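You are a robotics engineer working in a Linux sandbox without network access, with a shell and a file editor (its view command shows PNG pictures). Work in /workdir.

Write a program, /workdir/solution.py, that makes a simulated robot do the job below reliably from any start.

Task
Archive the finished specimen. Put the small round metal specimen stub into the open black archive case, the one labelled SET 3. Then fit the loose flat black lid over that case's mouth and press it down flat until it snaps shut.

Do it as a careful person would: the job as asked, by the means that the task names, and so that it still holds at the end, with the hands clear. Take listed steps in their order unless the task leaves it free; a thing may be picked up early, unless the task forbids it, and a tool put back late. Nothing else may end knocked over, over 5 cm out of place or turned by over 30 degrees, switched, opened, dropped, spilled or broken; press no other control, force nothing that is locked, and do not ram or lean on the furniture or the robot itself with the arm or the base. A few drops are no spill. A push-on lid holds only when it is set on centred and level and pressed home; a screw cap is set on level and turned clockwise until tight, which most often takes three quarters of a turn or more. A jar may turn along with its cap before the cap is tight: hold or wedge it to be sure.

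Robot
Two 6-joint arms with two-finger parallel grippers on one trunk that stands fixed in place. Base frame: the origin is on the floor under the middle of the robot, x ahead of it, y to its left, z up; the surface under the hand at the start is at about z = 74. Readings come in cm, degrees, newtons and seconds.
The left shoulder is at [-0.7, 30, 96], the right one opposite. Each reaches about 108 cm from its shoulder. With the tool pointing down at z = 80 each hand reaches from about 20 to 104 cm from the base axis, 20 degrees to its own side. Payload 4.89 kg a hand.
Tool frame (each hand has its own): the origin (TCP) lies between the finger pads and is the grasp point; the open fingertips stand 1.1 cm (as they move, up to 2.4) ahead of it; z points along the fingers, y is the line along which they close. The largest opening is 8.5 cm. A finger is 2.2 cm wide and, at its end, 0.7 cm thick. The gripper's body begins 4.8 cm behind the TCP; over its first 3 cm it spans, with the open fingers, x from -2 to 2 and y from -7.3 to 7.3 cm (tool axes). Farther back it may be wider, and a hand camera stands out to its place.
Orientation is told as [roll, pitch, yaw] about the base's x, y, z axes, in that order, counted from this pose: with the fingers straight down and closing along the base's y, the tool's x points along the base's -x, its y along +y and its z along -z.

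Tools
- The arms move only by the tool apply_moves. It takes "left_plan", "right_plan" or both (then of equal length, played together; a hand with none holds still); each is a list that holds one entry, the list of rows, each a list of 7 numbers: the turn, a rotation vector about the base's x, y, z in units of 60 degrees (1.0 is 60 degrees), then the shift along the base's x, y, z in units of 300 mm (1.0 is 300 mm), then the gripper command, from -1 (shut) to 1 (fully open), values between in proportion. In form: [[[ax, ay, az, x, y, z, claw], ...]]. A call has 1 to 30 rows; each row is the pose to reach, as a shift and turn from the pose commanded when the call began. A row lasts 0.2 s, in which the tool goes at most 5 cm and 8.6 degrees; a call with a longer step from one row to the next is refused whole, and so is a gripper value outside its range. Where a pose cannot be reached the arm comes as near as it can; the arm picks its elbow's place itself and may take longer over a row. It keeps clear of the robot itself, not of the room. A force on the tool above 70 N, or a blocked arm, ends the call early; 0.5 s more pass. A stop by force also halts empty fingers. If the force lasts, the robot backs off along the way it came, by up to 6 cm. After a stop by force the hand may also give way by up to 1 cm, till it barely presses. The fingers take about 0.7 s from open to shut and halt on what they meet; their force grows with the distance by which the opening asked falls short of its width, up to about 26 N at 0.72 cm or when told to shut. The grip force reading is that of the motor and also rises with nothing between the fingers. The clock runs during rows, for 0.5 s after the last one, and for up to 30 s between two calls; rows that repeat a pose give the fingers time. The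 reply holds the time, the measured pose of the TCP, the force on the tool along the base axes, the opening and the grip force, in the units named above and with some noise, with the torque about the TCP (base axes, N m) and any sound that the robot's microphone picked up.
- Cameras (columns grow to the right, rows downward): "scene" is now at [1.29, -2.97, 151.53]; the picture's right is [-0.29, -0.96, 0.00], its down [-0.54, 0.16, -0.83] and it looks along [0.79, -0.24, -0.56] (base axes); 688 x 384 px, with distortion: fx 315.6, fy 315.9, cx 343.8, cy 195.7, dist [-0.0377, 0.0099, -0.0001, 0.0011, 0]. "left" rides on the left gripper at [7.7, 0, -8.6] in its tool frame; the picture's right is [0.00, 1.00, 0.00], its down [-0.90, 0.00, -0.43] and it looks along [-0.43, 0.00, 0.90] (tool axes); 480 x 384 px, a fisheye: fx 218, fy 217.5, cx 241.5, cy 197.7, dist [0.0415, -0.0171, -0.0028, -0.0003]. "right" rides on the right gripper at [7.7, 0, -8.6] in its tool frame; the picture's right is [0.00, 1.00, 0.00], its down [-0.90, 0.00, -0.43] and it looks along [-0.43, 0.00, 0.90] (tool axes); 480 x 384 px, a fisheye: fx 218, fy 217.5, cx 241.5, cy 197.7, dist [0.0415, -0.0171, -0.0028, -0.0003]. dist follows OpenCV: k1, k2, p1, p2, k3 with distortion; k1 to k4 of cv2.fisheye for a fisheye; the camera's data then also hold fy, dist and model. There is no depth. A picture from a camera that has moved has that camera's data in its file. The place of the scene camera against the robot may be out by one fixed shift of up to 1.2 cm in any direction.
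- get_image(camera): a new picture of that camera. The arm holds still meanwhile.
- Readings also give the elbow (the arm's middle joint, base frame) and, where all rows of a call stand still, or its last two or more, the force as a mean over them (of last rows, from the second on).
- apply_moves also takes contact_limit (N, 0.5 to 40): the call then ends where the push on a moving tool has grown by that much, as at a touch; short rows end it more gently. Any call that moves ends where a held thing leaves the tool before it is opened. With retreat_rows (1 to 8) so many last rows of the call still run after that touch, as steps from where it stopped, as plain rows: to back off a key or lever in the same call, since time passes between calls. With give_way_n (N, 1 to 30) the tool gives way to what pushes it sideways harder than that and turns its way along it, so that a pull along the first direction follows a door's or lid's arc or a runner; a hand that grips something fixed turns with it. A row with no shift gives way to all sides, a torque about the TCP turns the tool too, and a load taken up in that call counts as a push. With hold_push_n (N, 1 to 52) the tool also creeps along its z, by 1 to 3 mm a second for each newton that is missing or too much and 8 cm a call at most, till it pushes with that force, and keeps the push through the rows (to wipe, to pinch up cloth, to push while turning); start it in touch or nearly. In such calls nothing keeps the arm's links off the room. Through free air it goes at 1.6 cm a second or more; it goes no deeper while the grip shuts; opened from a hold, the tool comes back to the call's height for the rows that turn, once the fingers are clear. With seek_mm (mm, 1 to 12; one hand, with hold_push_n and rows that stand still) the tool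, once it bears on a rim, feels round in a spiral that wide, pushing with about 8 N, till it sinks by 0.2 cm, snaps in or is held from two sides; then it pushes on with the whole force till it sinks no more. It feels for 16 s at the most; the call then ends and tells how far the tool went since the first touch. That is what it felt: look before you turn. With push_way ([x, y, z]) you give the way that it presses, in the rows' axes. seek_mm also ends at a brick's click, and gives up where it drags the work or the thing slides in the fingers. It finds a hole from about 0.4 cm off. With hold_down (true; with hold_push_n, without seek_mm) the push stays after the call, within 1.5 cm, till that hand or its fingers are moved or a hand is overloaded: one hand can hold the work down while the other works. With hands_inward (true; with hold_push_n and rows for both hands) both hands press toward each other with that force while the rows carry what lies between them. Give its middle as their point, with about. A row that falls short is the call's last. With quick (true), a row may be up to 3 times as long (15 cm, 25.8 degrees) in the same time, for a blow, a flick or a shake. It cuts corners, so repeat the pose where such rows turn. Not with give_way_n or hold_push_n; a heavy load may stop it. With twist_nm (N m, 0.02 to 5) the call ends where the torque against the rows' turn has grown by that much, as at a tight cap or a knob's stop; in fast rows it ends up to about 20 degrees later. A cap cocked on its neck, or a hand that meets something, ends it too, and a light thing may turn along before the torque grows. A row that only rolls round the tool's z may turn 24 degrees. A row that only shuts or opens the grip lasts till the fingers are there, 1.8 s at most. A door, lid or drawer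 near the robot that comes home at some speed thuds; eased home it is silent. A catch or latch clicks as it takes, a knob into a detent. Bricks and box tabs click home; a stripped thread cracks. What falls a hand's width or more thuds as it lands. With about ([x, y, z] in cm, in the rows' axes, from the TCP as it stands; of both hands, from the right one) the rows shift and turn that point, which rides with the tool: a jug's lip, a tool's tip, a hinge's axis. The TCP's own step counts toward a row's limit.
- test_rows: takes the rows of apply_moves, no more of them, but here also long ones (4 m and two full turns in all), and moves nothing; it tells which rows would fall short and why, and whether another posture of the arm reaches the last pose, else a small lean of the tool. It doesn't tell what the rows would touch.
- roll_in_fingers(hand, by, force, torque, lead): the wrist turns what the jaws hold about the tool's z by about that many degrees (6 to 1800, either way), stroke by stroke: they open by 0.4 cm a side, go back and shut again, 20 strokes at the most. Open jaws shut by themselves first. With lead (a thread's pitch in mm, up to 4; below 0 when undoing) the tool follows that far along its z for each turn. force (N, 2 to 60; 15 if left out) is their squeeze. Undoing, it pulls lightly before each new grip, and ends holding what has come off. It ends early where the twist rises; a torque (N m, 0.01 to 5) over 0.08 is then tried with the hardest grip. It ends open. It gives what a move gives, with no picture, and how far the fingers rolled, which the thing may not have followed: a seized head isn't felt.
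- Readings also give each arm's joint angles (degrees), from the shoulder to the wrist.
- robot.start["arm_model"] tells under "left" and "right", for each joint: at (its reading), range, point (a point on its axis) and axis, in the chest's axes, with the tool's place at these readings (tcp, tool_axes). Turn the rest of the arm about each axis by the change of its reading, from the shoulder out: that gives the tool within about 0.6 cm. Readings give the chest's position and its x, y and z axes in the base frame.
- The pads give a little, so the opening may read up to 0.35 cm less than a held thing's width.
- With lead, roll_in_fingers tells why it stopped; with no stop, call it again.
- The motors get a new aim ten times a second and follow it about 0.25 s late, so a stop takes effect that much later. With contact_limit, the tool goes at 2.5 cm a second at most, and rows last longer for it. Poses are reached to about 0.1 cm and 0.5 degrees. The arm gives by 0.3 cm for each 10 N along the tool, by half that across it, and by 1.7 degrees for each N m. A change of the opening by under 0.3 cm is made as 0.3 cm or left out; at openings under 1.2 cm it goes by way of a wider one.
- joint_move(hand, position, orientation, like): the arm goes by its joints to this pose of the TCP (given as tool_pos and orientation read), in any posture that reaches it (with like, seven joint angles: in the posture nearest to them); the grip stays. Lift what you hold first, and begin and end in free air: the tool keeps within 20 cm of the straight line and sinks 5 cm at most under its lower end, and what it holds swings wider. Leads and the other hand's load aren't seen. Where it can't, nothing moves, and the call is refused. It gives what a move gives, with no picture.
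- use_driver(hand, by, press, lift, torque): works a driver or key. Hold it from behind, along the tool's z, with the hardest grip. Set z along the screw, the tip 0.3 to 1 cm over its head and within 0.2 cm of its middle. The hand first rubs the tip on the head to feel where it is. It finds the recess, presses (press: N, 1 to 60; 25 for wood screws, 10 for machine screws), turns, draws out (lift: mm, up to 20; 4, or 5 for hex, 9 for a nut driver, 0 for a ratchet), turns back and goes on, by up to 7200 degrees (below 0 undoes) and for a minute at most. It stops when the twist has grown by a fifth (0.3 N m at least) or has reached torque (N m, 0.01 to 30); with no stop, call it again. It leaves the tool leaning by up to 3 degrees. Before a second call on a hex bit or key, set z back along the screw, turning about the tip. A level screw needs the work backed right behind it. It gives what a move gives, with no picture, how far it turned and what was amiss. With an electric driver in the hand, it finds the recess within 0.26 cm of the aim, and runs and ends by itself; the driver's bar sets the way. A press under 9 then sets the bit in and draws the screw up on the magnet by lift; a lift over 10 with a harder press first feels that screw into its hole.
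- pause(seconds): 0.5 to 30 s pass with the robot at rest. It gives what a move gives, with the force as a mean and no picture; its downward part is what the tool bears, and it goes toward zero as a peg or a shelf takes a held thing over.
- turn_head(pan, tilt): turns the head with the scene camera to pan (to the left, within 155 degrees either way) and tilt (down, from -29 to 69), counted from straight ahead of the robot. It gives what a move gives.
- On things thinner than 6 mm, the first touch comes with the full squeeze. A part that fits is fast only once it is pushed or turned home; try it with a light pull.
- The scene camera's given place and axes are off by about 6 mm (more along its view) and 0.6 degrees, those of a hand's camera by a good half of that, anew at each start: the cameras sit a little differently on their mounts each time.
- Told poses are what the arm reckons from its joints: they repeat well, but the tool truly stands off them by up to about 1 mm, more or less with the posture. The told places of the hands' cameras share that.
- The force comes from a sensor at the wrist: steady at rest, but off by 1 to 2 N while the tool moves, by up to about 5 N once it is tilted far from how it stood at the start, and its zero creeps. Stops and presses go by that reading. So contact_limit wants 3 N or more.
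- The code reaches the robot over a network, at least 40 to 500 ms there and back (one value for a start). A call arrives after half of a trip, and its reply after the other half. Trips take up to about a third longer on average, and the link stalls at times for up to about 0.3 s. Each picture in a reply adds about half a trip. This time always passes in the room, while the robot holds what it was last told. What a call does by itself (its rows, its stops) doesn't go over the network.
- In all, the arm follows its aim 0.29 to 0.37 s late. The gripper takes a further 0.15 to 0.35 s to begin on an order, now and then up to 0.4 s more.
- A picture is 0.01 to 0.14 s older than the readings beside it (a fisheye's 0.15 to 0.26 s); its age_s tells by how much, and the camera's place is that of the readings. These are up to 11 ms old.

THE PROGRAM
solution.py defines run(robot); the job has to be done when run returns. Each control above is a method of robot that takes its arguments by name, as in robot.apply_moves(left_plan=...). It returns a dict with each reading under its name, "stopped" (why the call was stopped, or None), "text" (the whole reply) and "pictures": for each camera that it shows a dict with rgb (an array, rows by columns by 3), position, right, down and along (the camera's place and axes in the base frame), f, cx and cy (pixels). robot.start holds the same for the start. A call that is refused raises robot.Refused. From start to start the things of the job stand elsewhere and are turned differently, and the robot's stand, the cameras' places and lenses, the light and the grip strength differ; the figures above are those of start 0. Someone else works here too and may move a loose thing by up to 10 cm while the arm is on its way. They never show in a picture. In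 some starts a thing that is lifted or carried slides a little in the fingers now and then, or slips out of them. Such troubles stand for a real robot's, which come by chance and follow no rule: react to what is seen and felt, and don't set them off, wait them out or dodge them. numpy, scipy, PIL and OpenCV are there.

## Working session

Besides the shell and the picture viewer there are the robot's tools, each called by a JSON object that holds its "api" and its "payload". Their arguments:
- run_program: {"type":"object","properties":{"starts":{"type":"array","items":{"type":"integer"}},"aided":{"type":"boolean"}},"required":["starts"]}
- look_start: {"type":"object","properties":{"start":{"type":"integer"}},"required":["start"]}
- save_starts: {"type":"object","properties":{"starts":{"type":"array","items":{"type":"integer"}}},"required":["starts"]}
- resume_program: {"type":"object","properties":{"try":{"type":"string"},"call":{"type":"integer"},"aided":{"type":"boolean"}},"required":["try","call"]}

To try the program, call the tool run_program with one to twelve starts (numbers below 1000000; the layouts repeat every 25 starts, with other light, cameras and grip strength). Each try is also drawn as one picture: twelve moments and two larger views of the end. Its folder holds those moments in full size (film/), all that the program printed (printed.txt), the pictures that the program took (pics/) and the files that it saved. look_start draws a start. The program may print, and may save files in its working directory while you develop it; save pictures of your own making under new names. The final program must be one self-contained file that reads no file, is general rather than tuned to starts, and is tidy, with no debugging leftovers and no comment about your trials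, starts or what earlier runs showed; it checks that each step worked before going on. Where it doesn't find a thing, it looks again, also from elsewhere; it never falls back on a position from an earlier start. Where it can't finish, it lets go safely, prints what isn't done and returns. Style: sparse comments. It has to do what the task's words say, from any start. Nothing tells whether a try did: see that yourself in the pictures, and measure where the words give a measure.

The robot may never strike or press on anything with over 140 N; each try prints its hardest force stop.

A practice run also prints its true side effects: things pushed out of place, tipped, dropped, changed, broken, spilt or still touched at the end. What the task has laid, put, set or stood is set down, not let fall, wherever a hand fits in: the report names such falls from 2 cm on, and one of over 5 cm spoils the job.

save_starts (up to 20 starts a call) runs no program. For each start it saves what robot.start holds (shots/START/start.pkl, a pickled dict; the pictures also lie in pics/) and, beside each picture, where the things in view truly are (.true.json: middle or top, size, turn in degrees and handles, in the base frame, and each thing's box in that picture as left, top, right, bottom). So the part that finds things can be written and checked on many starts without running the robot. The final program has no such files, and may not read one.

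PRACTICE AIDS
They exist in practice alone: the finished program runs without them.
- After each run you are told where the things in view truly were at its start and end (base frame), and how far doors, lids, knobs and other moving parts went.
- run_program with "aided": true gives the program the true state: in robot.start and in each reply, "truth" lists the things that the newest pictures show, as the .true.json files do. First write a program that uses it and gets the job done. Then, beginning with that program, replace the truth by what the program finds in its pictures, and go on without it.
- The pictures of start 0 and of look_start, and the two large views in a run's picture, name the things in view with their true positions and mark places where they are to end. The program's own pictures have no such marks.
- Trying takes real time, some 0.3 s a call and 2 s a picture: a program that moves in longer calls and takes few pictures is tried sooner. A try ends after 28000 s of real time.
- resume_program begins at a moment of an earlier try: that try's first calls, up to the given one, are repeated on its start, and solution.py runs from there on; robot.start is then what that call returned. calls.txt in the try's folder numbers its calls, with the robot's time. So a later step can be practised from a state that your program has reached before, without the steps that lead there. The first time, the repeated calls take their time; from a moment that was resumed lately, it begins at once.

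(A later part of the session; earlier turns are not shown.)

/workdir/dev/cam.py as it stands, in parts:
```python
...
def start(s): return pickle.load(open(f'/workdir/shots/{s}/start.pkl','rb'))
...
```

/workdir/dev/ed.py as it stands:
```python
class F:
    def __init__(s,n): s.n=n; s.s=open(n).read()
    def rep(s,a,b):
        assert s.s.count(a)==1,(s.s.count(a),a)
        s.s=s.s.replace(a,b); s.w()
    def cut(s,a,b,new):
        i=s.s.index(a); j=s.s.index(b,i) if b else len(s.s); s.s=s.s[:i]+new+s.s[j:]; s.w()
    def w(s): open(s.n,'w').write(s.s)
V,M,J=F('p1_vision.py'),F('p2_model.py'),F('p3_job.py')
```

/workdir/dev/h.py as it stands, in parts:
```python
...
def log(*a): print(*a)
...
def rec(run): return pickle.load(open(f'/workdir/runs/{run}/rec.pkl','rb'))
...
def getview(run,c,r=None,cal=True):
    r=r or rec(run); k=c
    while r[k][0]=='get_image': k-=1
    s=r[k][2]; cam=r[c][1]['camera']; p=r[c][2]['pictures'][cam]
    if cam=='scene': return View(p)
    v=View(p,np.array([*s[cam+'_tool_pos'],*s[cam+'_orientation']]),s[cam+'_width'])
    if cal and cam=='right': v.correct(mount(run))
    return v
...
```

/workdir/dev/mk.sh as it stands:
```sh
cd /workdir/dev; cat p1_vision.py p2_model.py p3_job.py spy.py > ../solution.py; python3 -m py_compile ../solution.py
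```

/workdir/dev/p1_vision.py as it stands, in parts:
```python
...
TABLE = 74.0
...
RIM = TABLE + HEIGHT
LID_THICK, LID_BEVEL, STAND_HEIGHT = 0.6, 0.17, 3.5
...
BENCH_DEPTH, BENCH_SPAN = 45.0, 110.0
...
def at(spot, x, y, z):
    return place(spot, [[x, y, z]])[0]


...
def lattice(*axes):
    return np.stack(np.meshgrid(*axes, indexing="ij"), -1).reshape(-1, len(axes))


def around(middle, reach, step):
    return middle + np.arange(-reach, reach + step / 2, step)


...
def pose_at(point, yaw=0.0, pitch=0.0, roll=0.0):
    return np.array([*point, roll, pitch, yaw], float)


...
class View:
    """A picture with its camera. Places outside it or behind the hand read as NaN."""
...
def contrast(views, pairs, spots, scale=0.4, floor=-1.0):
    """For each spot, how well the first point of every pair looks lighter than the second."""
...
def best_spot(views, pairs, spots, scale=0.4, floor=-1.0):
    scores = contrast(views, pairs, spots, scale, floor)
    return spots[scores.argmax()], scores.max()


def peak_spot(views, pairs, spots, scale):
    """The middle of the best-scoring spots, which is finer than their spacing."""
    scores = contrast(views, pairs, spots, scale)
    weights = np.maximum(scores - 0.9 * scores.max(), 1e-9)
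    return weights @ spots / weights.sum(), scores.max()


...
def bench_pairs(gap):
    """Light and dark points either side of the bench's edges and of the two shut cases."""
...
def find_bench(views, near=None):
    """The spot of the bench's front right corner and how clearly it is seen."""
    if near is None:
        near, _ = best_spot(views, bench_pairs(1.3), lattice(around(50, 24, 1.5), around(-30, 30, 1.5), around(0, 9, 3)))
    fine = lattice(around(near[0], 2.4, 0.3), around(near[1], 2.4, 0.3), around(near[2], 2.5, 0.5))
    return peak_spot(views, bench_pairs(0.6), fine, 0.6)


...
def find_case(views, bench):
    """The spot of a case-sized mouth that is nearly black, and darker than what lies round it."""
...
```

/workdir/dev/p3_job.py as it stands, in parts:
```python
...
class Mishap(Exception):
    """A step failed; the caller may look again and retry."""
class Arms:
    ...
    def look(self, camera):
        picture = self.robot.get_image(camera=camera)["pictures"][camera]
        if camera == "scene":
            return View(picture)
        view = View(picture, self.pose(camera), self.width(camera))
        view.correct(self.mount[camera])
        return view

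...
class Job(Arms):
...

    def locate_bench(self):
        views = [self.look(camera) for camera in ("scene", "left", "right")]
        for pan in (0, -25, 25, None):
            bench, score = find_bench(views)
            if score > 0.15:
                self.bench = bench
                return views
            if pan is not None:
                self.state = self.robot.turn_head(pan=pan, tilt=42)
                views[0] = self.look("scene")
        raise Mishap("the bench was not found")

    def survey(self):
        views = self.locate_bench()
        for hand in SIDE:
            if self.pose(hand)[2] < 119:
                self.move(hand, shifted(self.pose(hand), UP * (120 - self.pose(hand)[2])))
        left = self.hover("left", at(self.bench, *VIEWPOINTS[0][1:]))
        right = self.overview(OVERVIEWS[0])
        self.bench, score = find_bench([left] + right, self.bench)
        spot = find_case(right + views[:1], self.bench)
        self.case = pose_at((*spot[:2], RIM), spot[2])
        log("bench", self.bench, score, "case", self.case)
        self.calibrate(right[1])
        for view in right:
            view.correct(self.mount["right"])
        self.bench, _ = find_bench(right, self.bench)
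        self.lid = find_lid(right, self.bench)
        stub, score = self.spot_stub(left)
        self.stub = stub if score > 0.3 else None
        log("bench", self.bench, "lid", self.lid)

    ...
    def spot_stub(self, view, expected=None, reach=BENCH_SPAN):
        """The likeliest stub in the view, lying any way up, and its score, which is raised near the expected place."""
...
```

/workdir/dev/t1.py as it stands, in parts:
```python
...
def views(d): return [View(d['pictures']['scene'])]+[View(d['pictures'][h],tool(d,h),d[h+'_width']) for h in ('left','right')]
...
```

```bash
cd /workdir/dev; cat > e30.py <<'EOF'
from ed import *
V.rep('''    fine = lattice(around(near[0], 2.4, 0.3), around(near[1], 2.4, 0.3), around(near[2], 2.5, 0.5))
    return peak_spot(views, bench_pairs(0.6), fine, 0.6)
''','''    for _ in range(3):
        fine = lattice(around(near[0], 2.4, 0.3), around(near[1], 2.4, 0.3), around(near[2], 2.5, 0.5))
        near, score = peak_spot(views, bench_pairs(0.6), fine, 0.6)
    return near, score
''')
EOF
python3 e30.py; cat > t43.py <<'EOF'
from h import *
L=pickle.load(open('layouts.pkl','rb'))
import sys
seen=set()
for d in sorted(glob.glob('/workdir/runs/0[23][1-9]_start*'))[::-1]:
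    run=d.split('/')[-1]
    if run[:3] not in ('022','024','029','031','034'): continue
    s=int(run.split('start')[1]); B=L[s%25][0]
    if s in seen: continue
    try: r=rec(run)
    except Exception: continue
    seen.add(s)
    idx=[i for i,x in enumerate(r) if x[0]=='get_image'][:6]
    V=[getview(run,i,r,cal=False) for i in idx]
    t=time.time(); b0,s0=find_bench(V[:3]); t0=time.time()-t
    b1,s1=find_bench(V[3:6],b0)
    V=[getview(run,i,r) for i in idx[4:6]]
    b2,s2=find_bench(V,b1)
    print(run,b0-B,round(s0,2),'|',b1-B,round(s1,2),'|',b2-B,round(s2,2))
EOF
python3 t43.py
cat > t44.py <<'EOF'
from h import *
L=pickle.load(open('layouts.pkl','rb'))
out=[]
for d in sorted(glob.glob('/workdir/shots/*'),key=lambda p:int(p.split('/')[-1])):
    s=int(d.split('/')[-1]); st=pickle.load(open(d+'/start.pkl','rb'))
    V=[View(st['pictures']['scene'])]+[View(st['pictures'][h],np.array([*st[h+'_tool_pos'],*st[h+'_orientation']]),st[h+'_width']) for h in ('left','right') if h in st['pictures']]
    b,sc=find_bench(V); out.append((sc,s,b-L[s%25][0]))
for o in sorted(out,key=lambda o:o[0])[:14]: print(o)
print(np.abs([o[2] for o in out]).max(0))
EOF
python3 t44.py
```

```text
034_start7 [ 0.18 -0.8  -0.14] 0.39 | [-0.54 -0.36 -0.69] 0.37 | [ 0.04 -0.18 -0.22] 0.49
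034_start5 [ 0.4  -0.57  0.14] 0.39 | [ 0.47 -0.99  0.19] 0.38 | [ 0.22 -0.17  0.04] 0.52
034_start1 [ 0.22 -0.57  0.4 ] 0.5 | [ 0.23 -0.73  0.4 ] 0.38 | [ 0.26 -0.2   0.1 ] 0.51
031_start4 [-0.04 -0.59 -0.11] 0.42 | [ 0.1  -0.6  -0.02] 0.4 | [ 0.19 -0.18  0.13] 0.49
031_start22 [ 0.49 -0.99  0.02] 0.35 | [-0.02 -0.23 -0.02] 0.33 | [ 0.35 -0.3   0.27] 0.5
031_start19 [ 2.37 -0.37  0.59] 0.26 | [ 0.32 -0.01  0.19] 0.37 | [ 0.01  0.05 -0.23] 0.51
031_start12 [ 0.77 -0.22  0.64] 0.37 | [-0.21 -0.28 -0.04] 0.36 | [ 0.08  0.1  -0.06] 0.48
031_start10 [ 3.36 -0.07  1.13] 0.2 | [-0.35 -0.42  0.11] 0.35 | [ 0.07 -0.08  0.3 ] 0.44
029_start2 [ 1.5  -1.13  1.05] 0.29 | [ 0.31 -0.87  0.07] 0.38 | [ 0.02 -0.18  0.08] 0.48
029_start16 [ 2.53 -0.28  0.36] 0.24 | [-0.24 -0.   -0.16] 0.37 | [ 0.15 -0.44  0.14] 0.44
029_start13 [-0.07 -0.23 -0.12] 0.41 | [ 0.08 -0.27  0.05] 0.35 | [ 0.15 -0.11  0.03] 0.49
029_start0 [ 0.29 -0.42  0.36] 0.48 | [-0.07 -0.45  0.15] 0.4 | [ 0.06 -0.28 -0.01] 0.52
024_start6 [ 3.43 -1.39  1.27] 0.25 | [-0.19 -0.93 -0.2 ] 0.37 | [ 0.11 -0.3   0.12] 0.47
024_start23 [ 1.87 -0.61  0.02] 0.28 | [ 0.08 -0.25 -0.11] 0.35 | [ 0.13 -0.23 -0.26] 0.48
024_start20 [ 1.16 -0.66  0.66] 0.26 | [-0.52 -0.46 -0.15] 0.36 | [ 0.09 -0.29 -0.01] 0.46
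022_start9 [ 1.15 -0.16  0.05] 0.26 | [-0.27  0.08 -0.32] 0.38 | [ 0.05 -0.18 -0.15] 0.49
022_start8 [0.49 0.83 0.03] 0.45 | [ 0.11 -0.26 -0.1 ] 0.39 | [ 0.11 -0.14  0.09] 0.5
(np.float64(0.18950503319501877), 10, array([ 3.43, -0.05,  1.18]))
(np.float64(0.19622954726219177), 53, array([ 0.77, 26.44,  0.65]))
(np.float64(0.20817622045675913), 45, array([ 1.92, -0.1 ,  0.61]))
(np.float64(0.2327798753976822), 16, array([ 2.57, -0.22,  0.4 ]))
(np.float64(0.237931868682305), 60, array([ 2.85, -0.56,  2.16]))
(np.float64(0.24525675425926843), 33, array([ 1.19,  0.34, -0.27]))
(np.float64(0.24563785642385483), 6, array([ 3.6 , -1.39,  1.57]))
(np.float64(0.24638560662666956), 35, array([ 0.58, -0.01, -0.03]))
(np.float64(0.2546610360344251), 29, array([1.91, 0.9 , 0.78]))
(np.float64(0.25556378811597824), 44, array([1.64, 0.04, 0.89]))
(np.float64(0.2561607281677425), 19, array([ 2.39, -0.41,  0.62]))
(np.float64(0.2584721917907397), 9, array([ 1.14, -0.15,  0.02]))
(np.float64(0.2659151901801427), 50, array([ 1.63, -0.95,  0.26]))
(np.float64(0.2682356809576352), 20, array([ 1.19, -0.68,  0.74]))
[ 3.6  26.44  2.16]
```

```bash
cd /workdir/dev; cat > t45.py <<'EOF'
from h import *
import sys
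ims=[]
for s in map(int,sys.argv[1:]):
    st=pickle.load(open(f'/workdir/shots/{s}/start.pkl','rb'))
    print(s,st['left_tool_pos'],st['right_tool_pos'],[ (k,st[k]) for k in st if 'head' in k])
    row=[(255*(st['pictures'][c]['rgb']/255.)**.7).astype(np.uint8)[...,::-1] for c in ('scene','left','right')]
    ims.append(np.hstack(row))
cv2.imwrite('/workdir/pics/o.png',np.vstack(ims))
EOF
python3 t45.py 53 10 45
```

```text
53 [44.9, 15.24, 120.2] [46.35, -31.5, 123.14] [('head pan, tilt', [8.3, 51.7])]
10 [46.45, 9.54, 120.98] [43.93, -40.91, 117.92] [('head pan, tilt', [-19.6, 28.6])]
45 [54.82, 22.72, 118.68] [51.06, -23.16, 116.22] [('head pan, tilt', [-3.8, 51.2])]
```

View /workdir/pics/o.png

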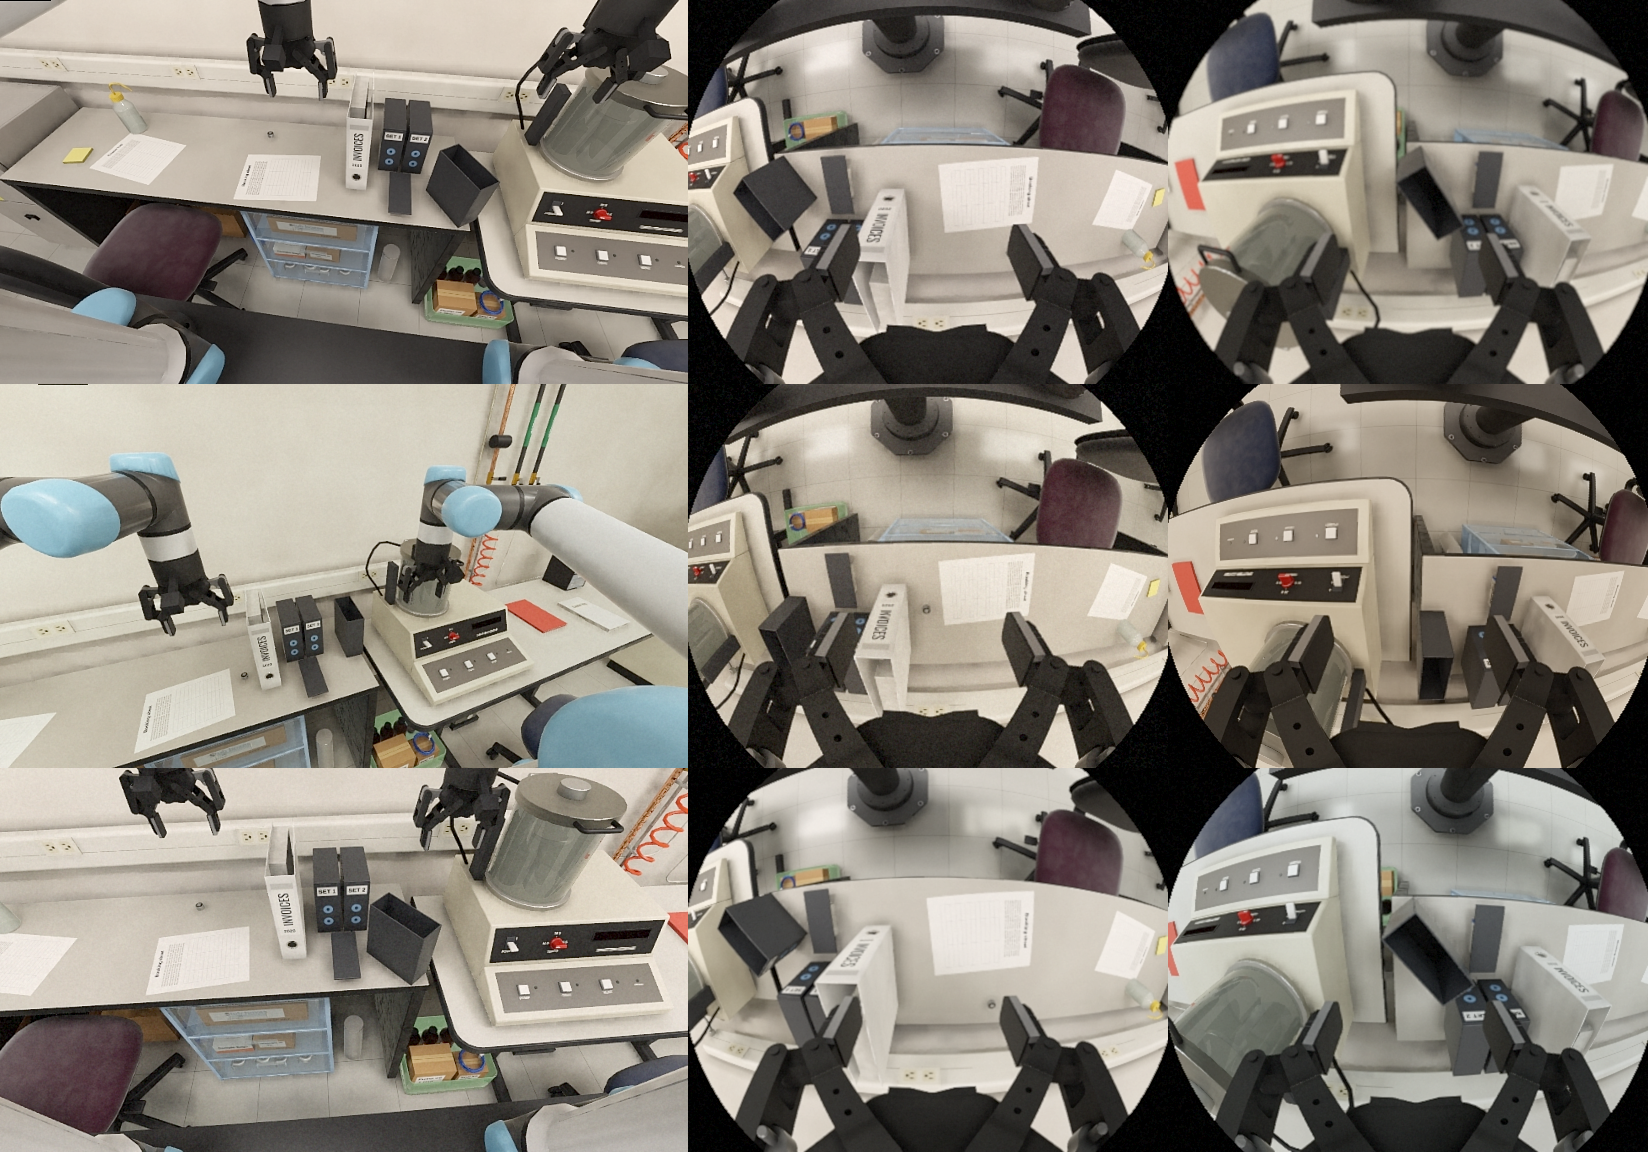

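```bash
cd /workdir/dev; cat > t46.py <<'EOF'
from h import *
L=pickle.load(open('layouts.pkl','rb'))
def rough_pairs():
    top = RIM + LID_THICK
    P=bench_pairs(1.3)
    R=[((12.5,36.5,z),(22.5,y,h)) for z,h in ((100,91.5),(84,80),(77,76)) for y in (16,19.6,24.2,27.8)]
    R+=[((x,44,TABLE),(x,y,top)) for x in (26,31,36) for y in (17.8,26)]
    return P,R
P,R=rough_pairs()
out=[]
for d in sorted(glob.glob('/workdir/shots/*'),key=lambda p:int(p.split('/')[-1])):
    s=int(d.split('/')[-1]); st=pickle.load(open(d+'/start.pkl','rb'))
    V=[View(st['pictures']['scene'])]+[View(st['pictures'][h],np.array([*st[h+'_tool_pos'],*st[h+'_orientation']]),st[h+'_width']) for h in ('left','right') if h in st['pictures']]
    S=lattice(around(50, 24, 1.5), around(-30, 30, 1.5), around(0, 9, 3))
    a,b=contrast(V,P,S),contrast(V,R,S)
    near=np.linalg.norm((S-L[s%25][0])[:,:2],axis=1)<5
    row=[s]
    for w in (0,0.15,0.3,0.5):
        t=a+w*b; row+=[t[near].max(),t[~near].max()]
    out.append(row)
out=np.array(out)
for k in range(4):
    m=out[:,1+2*k]-out[:,2+2*k]; i=np.argsort(m)[:5]; print(k,out[i,0],m[i],out[:,1+2*k].min(),out[:,2+2*k].max())
EOF
python3 t46.py
```

```text
0 [53. 16. 10. 60. 45.] [-0.03  0.01  0.02  0.02  0.03] 0.21534288426240286 0.37356812755266827
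1 [53. 16. 10. 45.  6.] [-0.02  0.01  0.03  0.04  0.04] 0.27299074759551634 0.4628965477148692
2 [53. 33. 16. 45. 10.] [-0.02  0.01  0.01  0.01  0.03] 0.32493611162838837 0.5522249678770701
3 [45. 16. 53. 19. 10.] [-0.04 -0.02 -0.01 -0.01 -0.01] 0.3941965970055511 0.6825435509284337
```

```bash
cd /workdir/dev; cat > t47.py <<'EOF'
from h import *
L=pickle.load(open('layouts.pkl','rb'))
def groups(gap):
    top = RIM + LID_THICK
    G={}
    G['front']= [((gap, y, TABLE), (0, y, TABLE - gap)) for y in np.arange(3, 75, 6)]
    G['back']= [((BENCH_DEPTH - gap, y, TABLE), (BENCH_DEPTH + gap, y, TABLE)) for y in np.arange(45, 90, 5)]
    G['end']= [((x, gap, TABLE), (x, -gap, TABLE)) for x in np.arange(2, 44, 4)]
    G['topl']= [((x, 29.6 + gap, top), (x, 29.6 - gap, top)) for x in np.arange(24, 40, 3)]
    G['r']= [((22.5, 14.2 - gap, z), (22.5, 14.2 + gap, z)) for z in (76, 79, 82)]
    G['l']= [((22.5, 29.6 + gap, z), (22.5, 29.6 - gap, z)) for z in (76, 79, 82, 85, 92)]
    Y=(16.0, 17.8, 19.6, 24.2, 26.0, 27.8)
    G['topb']=[((39.5 + gap, y, top), (39.5 - gap, y, top)) for y in Y]
    G['lab1']=[((22.5, y, 89.3), (22.5, y, 86.2)) for y in Y]
    G['lab2']=[((22.5, y, 89.3), (22.5, y, 92.0)) for y in Y]
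    G['reg1']=[((12.5,36.5,z),(22.5,y,h)) for z,h in ((100,91.5),(84,80),(77,76)) for y in (16,19.6,24.2,27.8)]
    G['reg2']=[((x,44,TABLE),(x,y,top)) for x in (26,31,36) for y in (17.8,26)]
    return G
G=groups(1.3); print(list(G))
A=[]
for s in range(65):
    st=pickle.load(open(f'/workdir/shots/{s}/start.pkl','rb'))
    V=[View(st['pictures']['scene'])]+[View(st['pictures'][h],np.array([*st[h+'_tool_pos'],*st[h+'_orientation']]),st[h+'_width']) for h in ('left','right')]
    B=L[s%25][0]; row=[]
    for v in V:
        S=lattice(around(B[0],3,.5),around(B[1],3,.5),[0])
        b,sc=best_spot([v],bench_pairs(1.3),S)
        row.append([*(b-B)[:2],sc]+[contrast([v],g,b[None])[0] for g in G.values()])
    A.append(row)
A=np.array(A)
print(A.mean(0)); print(A.std(0)); print(A.min(0))
for s in (53,10,16,45): print(s); print(A[s])
EOF
python3 t47.py
```

```text
['front', 'back', 'end', 'topl', 'r', 'l', 'topb', 'lab1', 'lab2', 'reg1', 'reg2']
[[ 0.92 -0.06  0.74  0.99  0.3   0.43  0.8   0.73  0.71  0.98  1.    0.99  0.89  0.98]
 [-0.05 -0.16  0.42  0.88  0.24  0.37  0.38  0.23  0.61  0.01  0.37  0.27  0.46  0.17]
 [-0.01 -0.72  0.43  0.84  0.02  0.66  0.08  0.27  0.49  0.11  0.49  0.41  0.64  0.15]]
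[[1.05 0.88 0.04 0.05 0.06 0.26 0.19 0.38 0.11 0.02 0.   0.01 0.11 0.01]
 [0.43 0.9  0.08 0.11 0.09 0.16 0.34 0.38 0.44 0.08 0.23 0.24 0.2  0.21]
 [0.37 0.81 0.11 0.1  0.05 0.29 0.14 0.49 0.4  0.21 0.31 0.32 0.25 0.16]]
[[-1.5  -2.    0.63  0.58  0.05 -0.07 -0.25 -0.2   0.22  0.88  0.99  0.96  0.33  0.95]
 [-1.   -2.5   0.22  0.57  0.04  0.05 -0.   -0.64 -0.29  0.    0.   -0.06  0.   -0.07]
 [-1.   -2.5   0.2   0.58 -0.16  0.04  0.   -0.72 -0.06  0.    0.   -0.17  0.08  0.  ]]
53
[[ 0.5   2.5   0.72  1.    0.34  0.12  0.87  1.    0.79  0.99  1.    0.99  0.74  0.98]
 [-1.   -0.5   0.35  0.92  0.32  0.34  0.    0.96  0.36  0.    0.    0.    0.17  0.  ]
 [ 0.   -1.5   0.33  0.82  0.02  0.52  0.   -0.49  0.2   0.33  0.33  0.28  0.58  0.16]]
10
[[ 3.    0.    0.73  1.    0.27  0.3   0.86  0.97  0.62  0.99  0.99  0.99  0.97  0.97]
 [-0.5  -1.5   0.32  0.98  0.29  0.35  0.    0.    0.39  0.    0.    0.    0.08  0.  ]
 [ 0.   -2.    0.29  1.    0.    0.41  0.    0.66  0.    0.    0.    0.    0.17  0.  ]]
16
[[ 2.5   0.5   0.71  0.92  0.38  0.28  0.69  1.    0.64  0.98  1.    0.99  0.9   0.97]
 [-0.5   0.    0.42  0.86  0.22  0.52  0.65  0.    0.79  0.    0.17  0.    0.42  0.  ]
 [ 0.    0.    0.43  0.83  0.05  0.86  0.    0.68  0.39  0.    0.33  0.33  0.57  0.28]]
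45
[[ 2.    0.    0.67  1.    0.33  0.04  0.81  0.39  0.76  0.98  1.    0.99  0.91  0.99]
 [ 0.   -0.5   0.35  0.57  0.24  0.19  0.    1.    0.05  0.    0.55  0.82  0.58  0.16]
 [ 0.5   0.    0.3   0.85  0.05  0.52  0.   -0.72  0.2   0.    0.33  0.32  0.58  0.16]]
```

```bash
cd /workdir/dev; sed -i "s/V=\[View(st\['pictures'\]\['scene'\])\]+.*/V=[View(st['pictures']['scene'])]/" t46.py; python3 t46.py; cat > t44.py <<'EOF'
from h import *
L=pickle.load(open('layouts.pkl','rb'))
out=[]
for d in sorted(glob.glob('/workdir/shots/*'),key=lambda p:int(p.split('/')[-1])):
    s=int(d.split('/')[-1]); st=pickle.load(open(d+'/start.pkl','rb'))
    V=[View(st['pictures']['scene'])]
    b,sc=find_bench(V); out.append((round(sc,2),s,b-L[s%25][0]))
for o in sorted(out,key=lambda o:o[0])[:8]: print(o)
E=np.array([o[2] for o in out]); print(E.mean(0),E.std(0),np.abs(E).max(0))
EOF
python3 t44.py
```

```text
0 [10. 51.  6. 60. 15.] [0.02 0.02 0.04 0.07 0.1 ] 0.5769739151000977 0.650333046913147
1 [51. 10.  6. 60. 62.] [-0.    0.02  0.03  0.04  0.09] 0.7151538908481598 0.7982107847929001
2 [51. 60. 10.  6. 62.] [-0.    0.01  0.02  0.03  0.06] 0.8526307284832001 0.9460885226726532
3 [60. 51. 10.  6. 20.] [-0.03 -0.    0.02  0.02  0.03] 1.0055021345615387 1.1432588398456573
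(np.float64(0.5), 6, array([ 3.53, -1.15,  1.34]))
(np.float64(0.54), 60, array([3.14, 0.19, 1.57]))
(np.float64(0.56), 0, array([ 0.38,  0.12, -0.54]))
(np.float64(0.57), 31, array([-0.74, -0.55,  0.47]))
(np.float64(0.57), 35, array([ 0.66,  0.43, -0.72]))
(np.float64(0.57), 56, array([ 1.66, -1.42,  0.69]))
(np.float64(0.58), 16, array([2.61, 0.26, 0.62]))
(np.float64(0.58), 44, array([1.72, 0.87, 0.66]))
[ 0.91 -0.16  0.15] [1.09 0.72 0.53] [3.53 1.7  1.57]
```

```bash
cd /workdir/dev; sed -i "s/axis=1)<5/axis=1)<10/" t46.py; python3 t46.py
```

```text
0 [44. 35. 15. 51.  6.] [0.14 0.15 0.17 0.18 0.21] 0.5769739151000977 0.4867475628852844
1 [35. 15. 44. 39. 18.] [0.17 0.21 0.21 0.23 0.28] 0.7151538908481598 0.5764629751443863
2 [35. 15. 39. 44.  0.] [0.21 0.25 0.26 0.28 0.29] 0.8526307284832001 0.6833715260028839
3 [35. 20. 25.  0. 44.] [0.27 0.27 0.29 0.3  0.3 ] 1.0055021345615387 0.8366120457649231
```

{"api": "save_starts", "payload": {"starts": [900,901,902,903,904,905,906,907,908,909,910,911,912,913,914,915,916,917,918,919]}}

```text
shots/900: start.pkl, pics/000_scene.true.json, pics/000_right.true.json, pics/000_left.true.json
shots/901: start.pkl, pics/000_scene.true.json, pics/000_right.true.json, pics/000_left.true.json
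shots/902: start.pkl, pics/000_scene.true.json, pics/000_right.true.json, pics/000_left.true.json
shots/903: start.pkl, pics/000_scene.true.json, pics/000_right.true.json, pics/000_left.true.json
shots/904: start.pkl, pics/000_scene.true.json, pics/000_right.true.json, pics/000_left.true.json
shots/905: start.pkl, pics/000_scene.true.json, pics/000_right.true.json, pics/000_left.true.json
shots/906: start.pkl, pics/000_scene.true.json, pics/000_right.true.json, pics/000_left.true.json
shots/907: start.pkl, pics/000_scene.true.json, pics/000_right.true.json, pics/000_left.true.json
shots/908: start.pkl, pics/000_scene.true.json, pics/000_right.true.json, pics/000_left.true.json
shots/909: start.pkl, pics/000_scene.true.json, pics/000_right.true.json, pics/000_left.true.json
shots/910: start.pkl, pics/000_scene.true.json, pics/000_right.true.json, pics/000_left.true.json
shots/911: start.pkl, pics/000_scene.true.json, pics/000_right.true.json, pics/000_left.true.json
shots/912: start.pkl, pics/000_scene.true.json, pics/000_right.true.json, pics/000_left.true.json
shots/913: start.pkl, pics/000_scene.true.json, pics/000_right.true.json, pics/000_left.true.json
shots/914: start.pkl, pics/000_scene.true.json, pics/000_right.true.json, pics/000_left.true.json
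shots/915: start.pkl, pics/000_scene.true.json, pics/000_right.true.json, pics/000_left.true.json
shots/916: start.pkl, pics/000_scene.true.json, pics/000_right.true.json, pics/000_left.true.json
shots/917: start.pkl, pics/000_scene.true.json, pics/000_right.true.json, pics/000_left.true.json
shots/918: start.pkl, pics/000_scene.true.json, pics/000_right.true.json, pics/000_left.true.json
shots/919: start.pkl, pics/000_scene.true.json, pics/000_right.true.json, pics/000_left.true.json
```

```bash
cd /workdir/dev; cat > e31.py <<'EOF'
from ed import *
J.cut('    def locate_bench(self):','    def survey(self):','''    def locate_bench(self):
        """Find the bench roughly with the head camera, turning the head if it does not show well."""
        for pan in (None, 0, -20, 20):
            if pan is not None:
                self.state = self.robot.turn_head(pan=pan, tilt=42)
            view = self.look("scene")
            bench, score = find_bench([view])
            log("rough", bench, score)
            if score > 0.44:
                self.bench = bench
                return view
        raise Mishap("the bench was not found")

''')
J.rep("        views = self.locate_bench()\n","        scene = self.locate_bench()\n")
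J.rep("find_case(right + views[:1], self.bench)","find_case(right + [scene], self.bench)")
EOF
python3 e31.py; cat > t44.py <<'EOF'
from h import *
L=pickle.load(open('layouts.pkl','rb'))
out=[]
for d in sorted(glob.glob('/workdir/shots/*'),key=lambda p:int(p.split('/')[-1])):
    s=int(d.split('/')[-1]); st=pickle.load(open(d+'/start.pkl','rb'))
    V=[View(st['pictures']['scene'])]
    b,sc=find_bench(V)
    S=lattice(around(50, 24, 1.5), around(-30, 30, 1.5), around(0, 9, 3)); S=S[np.linalg.norm((S-b)[:,:2],axis=1)>14]
    f,_=best_spot(V,bench_pairs(1.3),S); f,fs=find_bench(V,f)
    out.append((round(sc,2),s,b-L[s%25][0],round(fs,2),f-L[s%25][0]))
for o in sorted(out,key=lambda o:o[0])[:8]: print(o)
for o in sorted(out,key=lambda o:-o[3])[:5]: print(o)
E=np.array([o[2] for o in out]); print(E.mean(0),E.std(0),np.abs(E).max(0))
EOF
python3 t44.py
```

```text
(np.float64(0.5), 6, array([ 3.53, -1.15,  1.34]), np.float64(0.33), array([-27.34,  -5.11,   6.11]))
(np.float64(0.53), 917, array([2.32, 0.23, 1.35]), np.float64(0.26), array([ 1.  , 22.45, -0.14]))
(np.float64(0.54), 60, array([3.14, 0.19, 1.57]), np.float64(0.26), array([ -3.22, -20.67,  -4.84]))
(np.float64(0.56), 0, array([ 0.38,  0.12, -0.54]), np.float64(0.34), array([ -0.17, -14.94,  -1.05]))
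(np.float64(0.57), 31, array([-0.74, -0.55,  0.47]), np.float64(0.37), array([ -0.46, -15.8 ,   0.32]))
(np.float64(0.57), 35, array([ 0.66,  0.43, -0.72]), np.float64(0.33), array([ 0.98, 22.37, -0.57]))
(np.float64(0.57), 56, array([ 1.66, -1.42,  0.69]), np.float64(0.33), array([-28.54,  -5.38,   6.95]))
(np.float64(0.57), 919, array([-0.08,  0.36, -0.68]), np.float64(0.22), array([12.84, 29.29, -2.13]))
(np.float64(0.57), 31, array([-0.74, -0.55,  0.47]), np.float64(0.37), array([ -0.46, -15.8 ,   0.32]))
(np.float64(0.58), 906, array([ 1.78, -0.88,  0.35]), np.float64(0.37), array([  1.26, -15.3 ,  -0.35]))
(np.float64(0.65), 910, array([-0.5 ,  0.95,  0.15]), np.float64(0.37), array([-0.49, 32.87,  0.07]))
(np.float64(0.63), 49, array([-1.06, -0.62, -0.32]), np.float64(0.36), array([-0.42, 32.6 , -0.02]))
(np.float64(0.59), 50, array([ 1.92, -0.74,  0.37]), np.float64(0.36), array([  1.59, -14.2 ,  -0.13]))
[ 0.91 -0.12  0.13] [1.04 0.73 0.54] [3.53 1.7  1.57]
```

```bash
cd /workdir/dev; cat > t48.py <<'EOF'
from h import *
L=pickle.load(open('layouts.pkl','rb'))
class R: start={}
def job(s):
    j=Job(R()); j.bench,j.case,_=L[s%25]; j.lid=pose_at(at(j.bench,10,22,78.1),0); return j
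for run,cs,p in (('036_start5',(77,81,88,95,99,102),(66.4,43.8)),('036_start10',(88,92,95),(74.5,31.6)),('024_start10',(82,),(61,7)),('031_start22',(35,38),(64,-24)),('031_start5',(45,49,55),None)):
    r=rec(run); j=job(int(run.split('start')[1]))
    for c in cs:
        if r[c][0]!='get_image': continue
        v=getview(run,c,r); print(run,c,p,end=' '); j.spot_stub(v)
EOF
python3 t48.py; grep -n "LOST\|spot stub\|MISHAP" /workdir/runs/031_start5/log.txt | head -20
```

```text
036_start5 77 (66.4, 43.8) spot stub [56.57 -4.38 79.  ] 0.1952524036169052
036_start5 81 (66.4, 43.8) spot stub [66.12 43.47 74.9 ] 0.30064740777015686
036_start5 88 (66.4, 43.8) spot stub [65.76 43.54 74.9 ] 0.2623918056488037
036_start5 95 (66.4, 43.8) spot stub [66.02 43.45 74.9 ] 0.21885809302330017
036_start5 99 (66.4, 43.8) spot stub [66.73 43.61 74.9 ] 0.291641874426277
036_start5 102 (66.4, 43.8) spot stub [66.02 43.52 74.9 ] 0.2575419545173645
036_start10 92 (74.5, 31.6) spot stub [74.2 31.4 74.9] 0.4163227081298828
036_start10 95 (74.5, 31.6) spot stub [74.16 31.52 74.9 ] 0.2494913935661316
024_start10 82 (61, 7) spot stub [60.78  6.71 74.9 ] 0.44022291898727417
031_start22 35 (64, -24) spot stub [ 64.05 -24.01  74.9 ] 0.457553505897522
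031_start22 38 (64, -24) spot stub [ 63.63 -23.83  74.9 ] 0.39570653438568115
031_start5 45 None spot stub [58.66 -0.59 74.9 ] 0.2409762144088745
031_start5 49 None spot stub [59.87 -0.41 74.9 ] 0.35022276639938354
031_start5 55 None spot stub [59.77 -0.12 74.9 ] 0.5592724084854126
26:spot stub [67.69 17.55 74.9 ] 0.88
37:MISHAP the left hand missed the stub
42:spot stub [58.29 18.31 74.9 ] 0.6
55:LOST stub [ 8.64 27.99 80.99]
56:MISHAP the stub slipped out of the right hand
60:spot stub [66.14 48.79 74.9 ] 0.2
63:spot stub [65.57  2.33 74.9 ] 0.17
66:spot stub [66.1  49.13 74.9 ] 0.17
69:spot stub [55.91 22.57 74.9 ] 0.14
74:spot stub [66.62 49.34 74.9 ] 0.18
78:spot stub [68.34 -4.16 74.9 ] 0.18
82:spot stub [64.4  43.79 74.9 ] 0.18
85:spot stub [66.77 50.27 74.9 ] 0.19
90:spot stub [62.46 49.41 74.9 ] 0.16
91:MISHAP the stub is not where it was seen
95:spot stub [53.77 48.64 74.9 ] 0.17
98:spot stub [51.84 42.27 74.9 ] 0.17
101:spot stub [56.68 23.78 74.9 ] 0.16
104:spot stub [54.   -5.14 79.  ] 0.18
108:spot stub [66.07 49.09 74.9 ] 0.19
```

```bash
cd /workdir/dev; sh mk.sh
```

```text
(no output)
```

{"api": "run_program", "payload": {"starts": [100,101,102,103,104,105]}}

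```text
start 100: the program ran to its end; ended at 225 s after 104 calls; force stops 0; side effects: none; picture: runs/038_start100/film.png
truly, at the start (base frame, cm): specimen stub middle [84.7, 21.2, 74.9], turned 99.0 degrees; slide archive case middle [75.0, -17.4, 83.2], turned -90.0 degrees; sputter coater lid middle [62.8, -54.5, 115.4], turned to -0.0 degrees (shut 0.0, open 88.0); sputter coater power switch middle [44.3, -45.0, 88.5], turned to -0.0 degrees (shut 0.0, open 36.0); slide archive case lid middle [75.0, -9.2, 92.7], turned -90.0 degrees; ring binder middle [69.0, 9.5, 88.5], turned -90.0 degrees; slide archive case lid middle [75.0, -1.0, 92.7], turned -90.0 degrees
truly, at the end (base frame, cm): specimen stub middle [78.0, -16.3, 75.2], turned 100.0 degrees; slide archive case middle [75.0, -17.4, 83.2], turned -90.0 degrees; slide archive case lid middle [75.0, -17.4, 92.7], turned -91.0 degrees; slide archive case lid middle [75.0, -9.2, 92.7], turned -90.0 degrees; sputter coater lid middle [62.8, -54.5, 115.4], turned to -0.0 degrees (shut 0.0, open 88.0); slide archive case lid middle [75.0, -1.0, 92.7], turned -90.0 degrees; sputter coater power switch middle [44.3, -45.0, 88.5], turned to -0.0 degrees (shut 0.0, open 36.0); slide archive case middle [75.0, -9.2, 83.2], turned -90.0 degrees; printed sheet middle [59.0, 37.0, 74.0], its own corners [[49.7, 22.0, 74.1], [71.2, 24.2, 74.0], [68.3, 52.0, 74.0], [46.8, 49.7, 74.0]], 100% lying open; ring binder middle [69.0, 9.5, 88.5], turned -90.0 degrees; filament box middle [54.0, -5.0, 75.7], turned 0.0 degrees; slide archive case middle [75.0, -1.0, 83.2], turned -90.0 degrees
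truly, parts that move: sputter coater lid turns from 0 (shut) to 88 (open) degrees: -0 at the start, -0 to -0 on the way, -0 at the end; sputter coater power switch turns from 0 (shut) to 36 (open) degrees: -0 at the start, -0 to -0 on the way, -0 at the end; plastic tower top drawer slides from 0 (shut) to 260 (open) mm: 0 at the start, 0 to 0 on the way, 0 at the end; sputter coater pump button slides from 0 (shut) to 3 (open) mm: -0 at the start, -0 to -0 on the way, -0 at the end; sputter coater timer knob turns from 0 (shut) to 180 (open) degrees: 0 at the start, 0 to 0 on the way, 0 at the end
Trouble: the stub slipped out of the right hand.
Done: the stub is in the case and the lid has snapped shut.

start 101: the program ran to its end; ended at 194 s after 93 calls; force stops 0; side effects: none; picture: runs/038_start101/film.png
truly, at the start (base frame, cm): specimen stub middle [76.8, 12.2, 74.9], turned 97.0 degrees; slide archive case middle [73.0, -26.3, 83.2], turned 84.0 degrees; sputter coater lid middle [62.8, -59.5, 115.4], turned to -0.0 degrees (shut 0.0, open 88.0); sputter coater power switch middle [44.3, -50.0, 88.5], turned to -0.0 degrees (shut 0.0, open 36.0); sputter coater timer knob middle [44.7, -62.0, 88.0], turned to 0.0 degrees (shut 0.0, open 180.0); slide archive case lid middle [75.0, -14.2, 92.7], turned -90.0 degrees; sputter coater pump button middle [36.8, -53.0, 80.7], slid to -0.0 (shut 0.0, open 0.3)
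truly, at the end (base frame, cm): specimen stub middle [76.4, -28.3, 75.5], turned 96.0 degrees; slide archive case middle [73.0, -26.3, 83.2], turned 84.0 degrees; slide archive case lid middle [73.0, -26.3, 92.7], turned -96.0 degrees; slide archive case lid middle [75.0, -14.2, 92.7], turned -90.0 degrees; sputter coater lid middle [62.8, -59.5, 115.4], turned to -0.0 degrees (shut 0.0, open 88.0); slide archive case lid middle [75.0, -6.0, 92.7], turned -90.0 degrees; sputter coater power switch middle [44.3, -50.0, 88.5], turned to -0.0 degrees (shut 0.0, open 36.0); slide archive case middle [75.0, -14.2, 83.2], turned -90.0 degrees; printed sheet middle [59.0, 32.0, 74.0], its own corners [[49.7, 17.0, 74.1], [71.2, 19.3, 74.0], [68.3, 47.0, 74.0], [46.8, 44.7, 74.0]], 100% lying open; ring binder middle [69.0, 4.5, 88.5], turned -90.0 degrees; filament box middle [54.0, -10.0, 75.7], turned 0.0 degrees; slide archive case middle [75.0, -6.0, 83.2], turned -90.0 degrees
truly, parts that move: sputter coater lid turns from 0 (shut) to 88 (open) degrees: -0 at the start, -0 to -0 on the way, -0 at the end; sputter coater power switch turns from 0 (shut) to 36 (open) degrees: -0 at the start, -0 to -0 on the way, -0 at the end; sputter coater timer knob turns from 0 (shut) to 180 (open) degrees: 0 at the start, 0 to 0 on the way, 0 at the end; sputter coater pump button slides from 0 (shut) to 3 (open) mm: -0 at the start, -0 to -0 on the way, -0 at the end; plastic tower top drawer slides from 0 (shut) to 260 (open) mm: 0 at the start, 0 to 0 on the way, 0 at the end
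Done: the stub is in the case and the lid has snapped shut.

start 102: the program ran to its end; ended at 217 s after 106 calls; force stops 0; side effects: none; picture: runs/038_start102/film.png
truly, at the start (base frame, cm): specimen stub middle [95.6, 33.3, 74.9], turned 17.0 degrees; slide archive case middle [77.8, -25.1, 83.2], turned 81.0 degrees; sputter coater lid middle [72.8, -59.5, 115.4], turned to -0.0 degrees (shut 0.0, open 88.0); sputter coater power switch middle [54.3, -50.0, 88.5], turned to -0.0 degrees (shut 0.0, open 36.0); ring binder middle [79.0, 4.5, 88.5], turned -90.0 degrees
truly, at the end (base frame, cm): specimen stub middle [74.9, -23.6, 75.2], turned 45.0 degrees; slide archive case middle [77.7, -25.0, 83.2], turned 81.0 degrees; slide archive case lid middle [77.7, -25.0, 92.7], turned -99.0 degrees; slide archive case lid middle [85.0, -14.2, 92.7], turned -90.0 degrees; sputter coater lid middle [72.8, -59.5, 115.4], turned to -0.0 degrees (shut 0.0, open 88.0); slide archive case lid middle [85.0, -6.0, 92.7], turned -90.0 degrees; sputter coater power switch middle [54.3, -50.0, 88.5], turned to -0.0 degrees (shut 0.0, open 36.0); slide archive case middle [85.0, -14.2, 83.2], turned -90.0 degrees; printed sheet middle [69.0, 32.0, 74.0], its own corners [[59.7, 17.0, 74.1], [81.2, 19.3, 74.0], [78.3, 47.0, 74.0], [56.8, 44.7, 74.0]], 100% lying open; ring binder middle [79.0, 4.5, 88.5], turned -90.0 degrees; filament box middle [64.0, -10.0, 75.7], turned 0.0 degrees; slide archive case middle [85.0, -6.0, 83.2], turned -90.0 degrees
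truly, parts that move: sputter coater lid turns from 0 (shut) to 88 (open) degrees: -0 at the start, -0 to -0 on the way, -0 at the end; sputter coater power switch turns from 0 (shut) to 36 (open) degrees: -0 at the start, -0 to -0 on the way, -0 at the end; sputter coater timer knob turns from 0 (shut) to 180 (open) degrees: 0 at the start, 0 to 0 on the way, 0 at the end; plastic tower top drawer slides from 0 (shut) to 260 (open) mm: 0 at the start, 0 to 0 on the way, 0 at the end; sputter coater pump button slides from 0 (shut) to 3 (open) mm: -0 at the start, -0 to -0 on the way, -0 at the end; sputter coater coat button slides from 0 (shut) to 3 (open) mm: -0 at the start, -0 to -0 on the way, -0 at the end
Trouble: the left hand missed the stub.
Done: the stub is in the case and the lid has snapped shut.

start 103: the program ran to its end; ended at 195 s after 93 calls; force stops 0; side effects: none; picture: runs/038_start103/film.png
truly, at the start (base frame, cm): specimen stub middle [84.8, 41.4, 74.9], turned -97.0 degrees; slide archive case middle [59.1, -26.9, 83.2], turned 123.0 degrees; ring binder middle [74.0, 4.5, 88.5], turned -90.0 degrees; slide archive case lid middle [80.0, -6.0, 92.7], turned -90.0 degrees; sputter coater lid middle [67.8, -59.5, 115.4], turned to -0.0 degrees (shut 0.0, open 88.0); sputter coater power switch middle [49.3, -50.0, 88.5], turned to -0.0 degrees (shut 0.0, open 36.0); slide archive case lid middle [59.0, -10.0, 77.8], turned -90.0 degrees; slide archive case lid middle [80.0, -14.2, 92.7], turned -90.0 degrees; printed sheet middle [64.0, 32.0, 74.0], its own corners [[54.7, 17.0, 74.1], [76.2, 19.2, 74.0], [73.3, 47.0, 74.0], [51.8, 44.7, 74.0]], 100% lying open
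truly, at the end (base frame, cm): specimen stub middle [58.4, -28.3, 75.2], turned 173.0 degrees; slide archive case middle [59.0, -26.9, 83.2], turned 123.0 degrees; slide archive case lid middle [59.0, -26.9, 92.7], turned -57.0 degrees; slide archive case lid middle [80.0, -14.2, 92.7], turned -90.0 degrees; sputter coater lid middle [67.8, -59.5, 115.4], turned to -0.0 degrees (shut 0.0, open 88.0); slide archive case lid middle [80.0, -6.0, 92.7], turned -90.0 degrees; sputter coater power switch middle [49.3, -50.0, 88.5], turned to -0.0 degrees (shut 0.0, open 36.0); slide archive case middle [80.0, -14.2, 83.2], turned -90.0 degrees; printed sheet middle [64.0, 32.0, 74.0], its own corners [[54.7, 17.0, 74.1], [76.2, 19.2, 74.0], [73.3, 47.0, 74.0], [51.8, 44.7, 74.0]], 100% lying open; ring binder middle [74.0, 4.5, 88.5], turned -90.0 degrees; filament box middle [59.0, -10.0, 75.7], turned 0.0 degrees; slide archive case middle [80.0, -6.0, 83.2], turned -90.0 degrees
truly, parts that move: sputter coater lid turns from 0 (shut) to 88 (open) degrees: -0 at the start, -0 to -0 on the way, -0 at the end; sputter coater power switch turns from 0 (shut) to 36 (open) degrees: -0 at the start, -0 to -0 on the way, -0 at the end; sputter coater pump button slides from 0 (shut) to 3 (open) mm: -0 at the start, -0 to -0 on the way, -0 at the end; sputter coater timer knob turns from 0 (shut) to 180 (open) degrees: 0 at the start, 0 to 0 on the way, 0 at the end; sputter coater coat button slides from 0 (shut) to 3 (open) mm: -0 at the start, -0 to -0 on the way, -0 at the end; plastic tower top drawer slides from 0 (shut) to 260 (open) mm: 0 at the start, 0 to 0 on the way, 0 at the end
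Done: the stub is in the case and the lid has snapped shut.

start 104: the program ran to its end; ended at 192 s after 95 calls; force stops 0; side effects: none; picture: runs/038_start104/film.png
truly, at the start (base frame, cm): specimen stub middle [78.7, 32.9, 74.9], turned 174.0 degrees; slide archive case middle [66.5, -21.8, 83.2], turned 114.0 degrees; ring binder middle [69.0, 9.5, 88.5], turned -90.0 degrees; sputter coater lid middle [62.8, -54.5, 115.4], turned to -0.0 degrees (shut 0.0, open 88.0); slide archive case lid middle [75.0, -1.0, 92.7], turned -90.0 degrees; slide archive case lid middle [75.0, -9.2, 92.7], turned -90.0 degrees; sputter coater power switch middle [44.3, -45.0, 88.5], turned to -0.0 degrees (shut 0.0, open 36.0); slide archive case middle [75.0, -1.0, 83.2], turned -90.0 degrees; slide archive case lid middle [54.0, -5.0, 77.8], turned -90.0 degrees; filament box middle [54.0, -5.0, 75.7], turned 0.0 degrees; slide archive case middle [75.0, -9.2, 83.2], turned -90.0 degrees; sputter coater timer knob middle [44.7, -57.0, 88.0], turned to 0.0 degrees (shut 0.0, open 180.0)
truly, at the end (base frame, cm): specimen stub middle [68.6, -22.5, 75.2], turned -159.0 degrees; slide archive case middle [66.5, -21.8, 83.2], turned 114.0 degrees; slide archive case lid middle [66.5, -21.8, 92.7], turned -66.0 degrees; slide archive case lid middle [75.0, -9.2, 92.7], turned -90.0 degrees; sputter coater lid middle [62.8, -54.5, 115.4], turned to -0.0 degrees (shut 0.0, open 88.0); slide archive case lid middle [75.0, -1.0, 92.7], turned -90.0 degrees; sputter coater power switch middle [44.3, -45.0, 88.5], turned to -0.0 degrees (shut 0.0, open 36.0); slide archive case middle [75.0, -9.2, 83.2], turned -90.0 degrees; printed sheet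 middle [59.0, 37.0, 74.0], its own corners [[49.7, 22.0, 74.1], [71.2, 24.3, 74.0], [68.3, 52.0, 74.0], [46.8, 49.7, 74.0]], 100% lying open; ring binder middle [69.0, 9.5, 88.5], turned -90.0 degrees; filament box middle [54.0, -5.0, 75.7], turned 0.0 degrees; slide archive case middle [75.0, -1.0, 83.2], turned -90.0 degrees
truly, parts that move: sputter coater lid turns from 0 (shut) to 88 (open) degrees: -0 at the start, -0 to -0 on the way, -0 at the end; sputter coater power switch turns from 0 (shut) to 36 (open) degrees: -0 at the start, -0 to -0 on the way, -0 at the end; sputter coater timer knob turns from 0 (shut) to 180 (open) degrees: 0 at the start, 0 to 0 on the way, 0 at the end; plastic tower top drawer slides from 0 (shut) to 260 (open) mm: 0 at the start, 0 to 0 on the way, 0 at the end; sputter coater pump button slides from 0 (shut) to 3 (open) mm: -0 at the start, -0 to -0 on the way, -0 at the end
Trouble: the stub slipped out of the right hand.
Done: the stub is in the case and the lid has snapped shut.

start 105: the program ran to its end; ended at 285 s after 134 calls; force stops 0; side effects: none; picture: runs/038_start105/film.png
truly, at the start (base frame, cm): specimen stub middle [67.7, 17.4, 74.9], turned -62.0 degrees; slide archive case middle [82.4, -24.1, 83.2], turned 84.0 degrees; sputter coater lid middle [67.8, -54.5, 115.4], turned to -0.0 degrees (shut 0.0, open 88.0); sputter coater power switch middle [49.3, -45.0, 88.5], turned to -0.0 degrees (shut 0.0, open 36.0); ring binder middle [74.0, 9.5, 88.5], turned -90.0 degrees; sputter coater timer knob middle [49.7, -57.0, 88.0], turned to 0.0 degrees (shut 0.0, open 180.0); slide archive case lid middle [80.0, -1.0, 92.7], turned -90.0 degrees; slide archive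 case lid middle [59.0, -5.0, 77.8], turned -90.0 degrees
truly, at the end (base frame, cm): slide archive case middle [82.4, -24.2, 83.2], turned 84.0 degrees; slide archive case lid middle [82.4, -24.2, 92.7], turned -96.0 degrees; slide archive case lid middle [80.0, -9.2, 92.7], turned -90.0 degrees; sputter coater lid middle [67.8, -54.5, 115.4], turned to -0.0 degrees (shut 0.0, open 88.0); slide archive case lid middle [80.0, -1.0, 92.7], turned -90.0 degrees; sputter coater power switch middle [49.3, -45.0, 88.5], turned to -0.0 degrees (shut 0.0, open 36.0); slide archive case middle [80.0, -9.2, 83.2], turned -90.0 degrees; printed sheet middle [64.0, 37.0, 74.0], its own corners [[54.7, 22.0, 74.1], [76.2, 24.3, 74.0], [73.3, 52.0, 74.0], [51.8, 49.7, 74.0]], 100% lying open; ring binder middle [74.0, 9.5, 88.5], turned -90.0 degrees; filament box middle [59.0, -5.0, 75.7], turned 0.0 degrees; slide archive case middle [80.0, -1.0, 83.2], turned -90.0 degrees
truly, parts that move: sputter coater lid turns from 0 (shut) to 88 (open) degrees: -0 at the start, -0 to -0 on the way, -0 at the end; sputter coater power switch turns from 0 (shut) to 36 (open) degrees: -0 at the start, -0 to -0 on the way, -0 at the end; sputter coater timer knob turns from 0 (shut) to 180 (open) degrees: 0 at the start, 0 to 0 on the way, 0 at the end; plastic tower top drawer slides from 0 (shut) to 260 (open) mm: 0 at the start, 0 to 0 on the way, 0 at the end; sputter coater pump button slides from 0 (shut) to 3 (open) mm: -0 at the start, -0 to -0 on the way, -0 at the end
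Trouble: the left hand missed the stub.
The stub does not show in the dark case, but it left the hand in its mouth and lies nowhere else.
Done: the stub is in the case and the lid has snapped shut.
```

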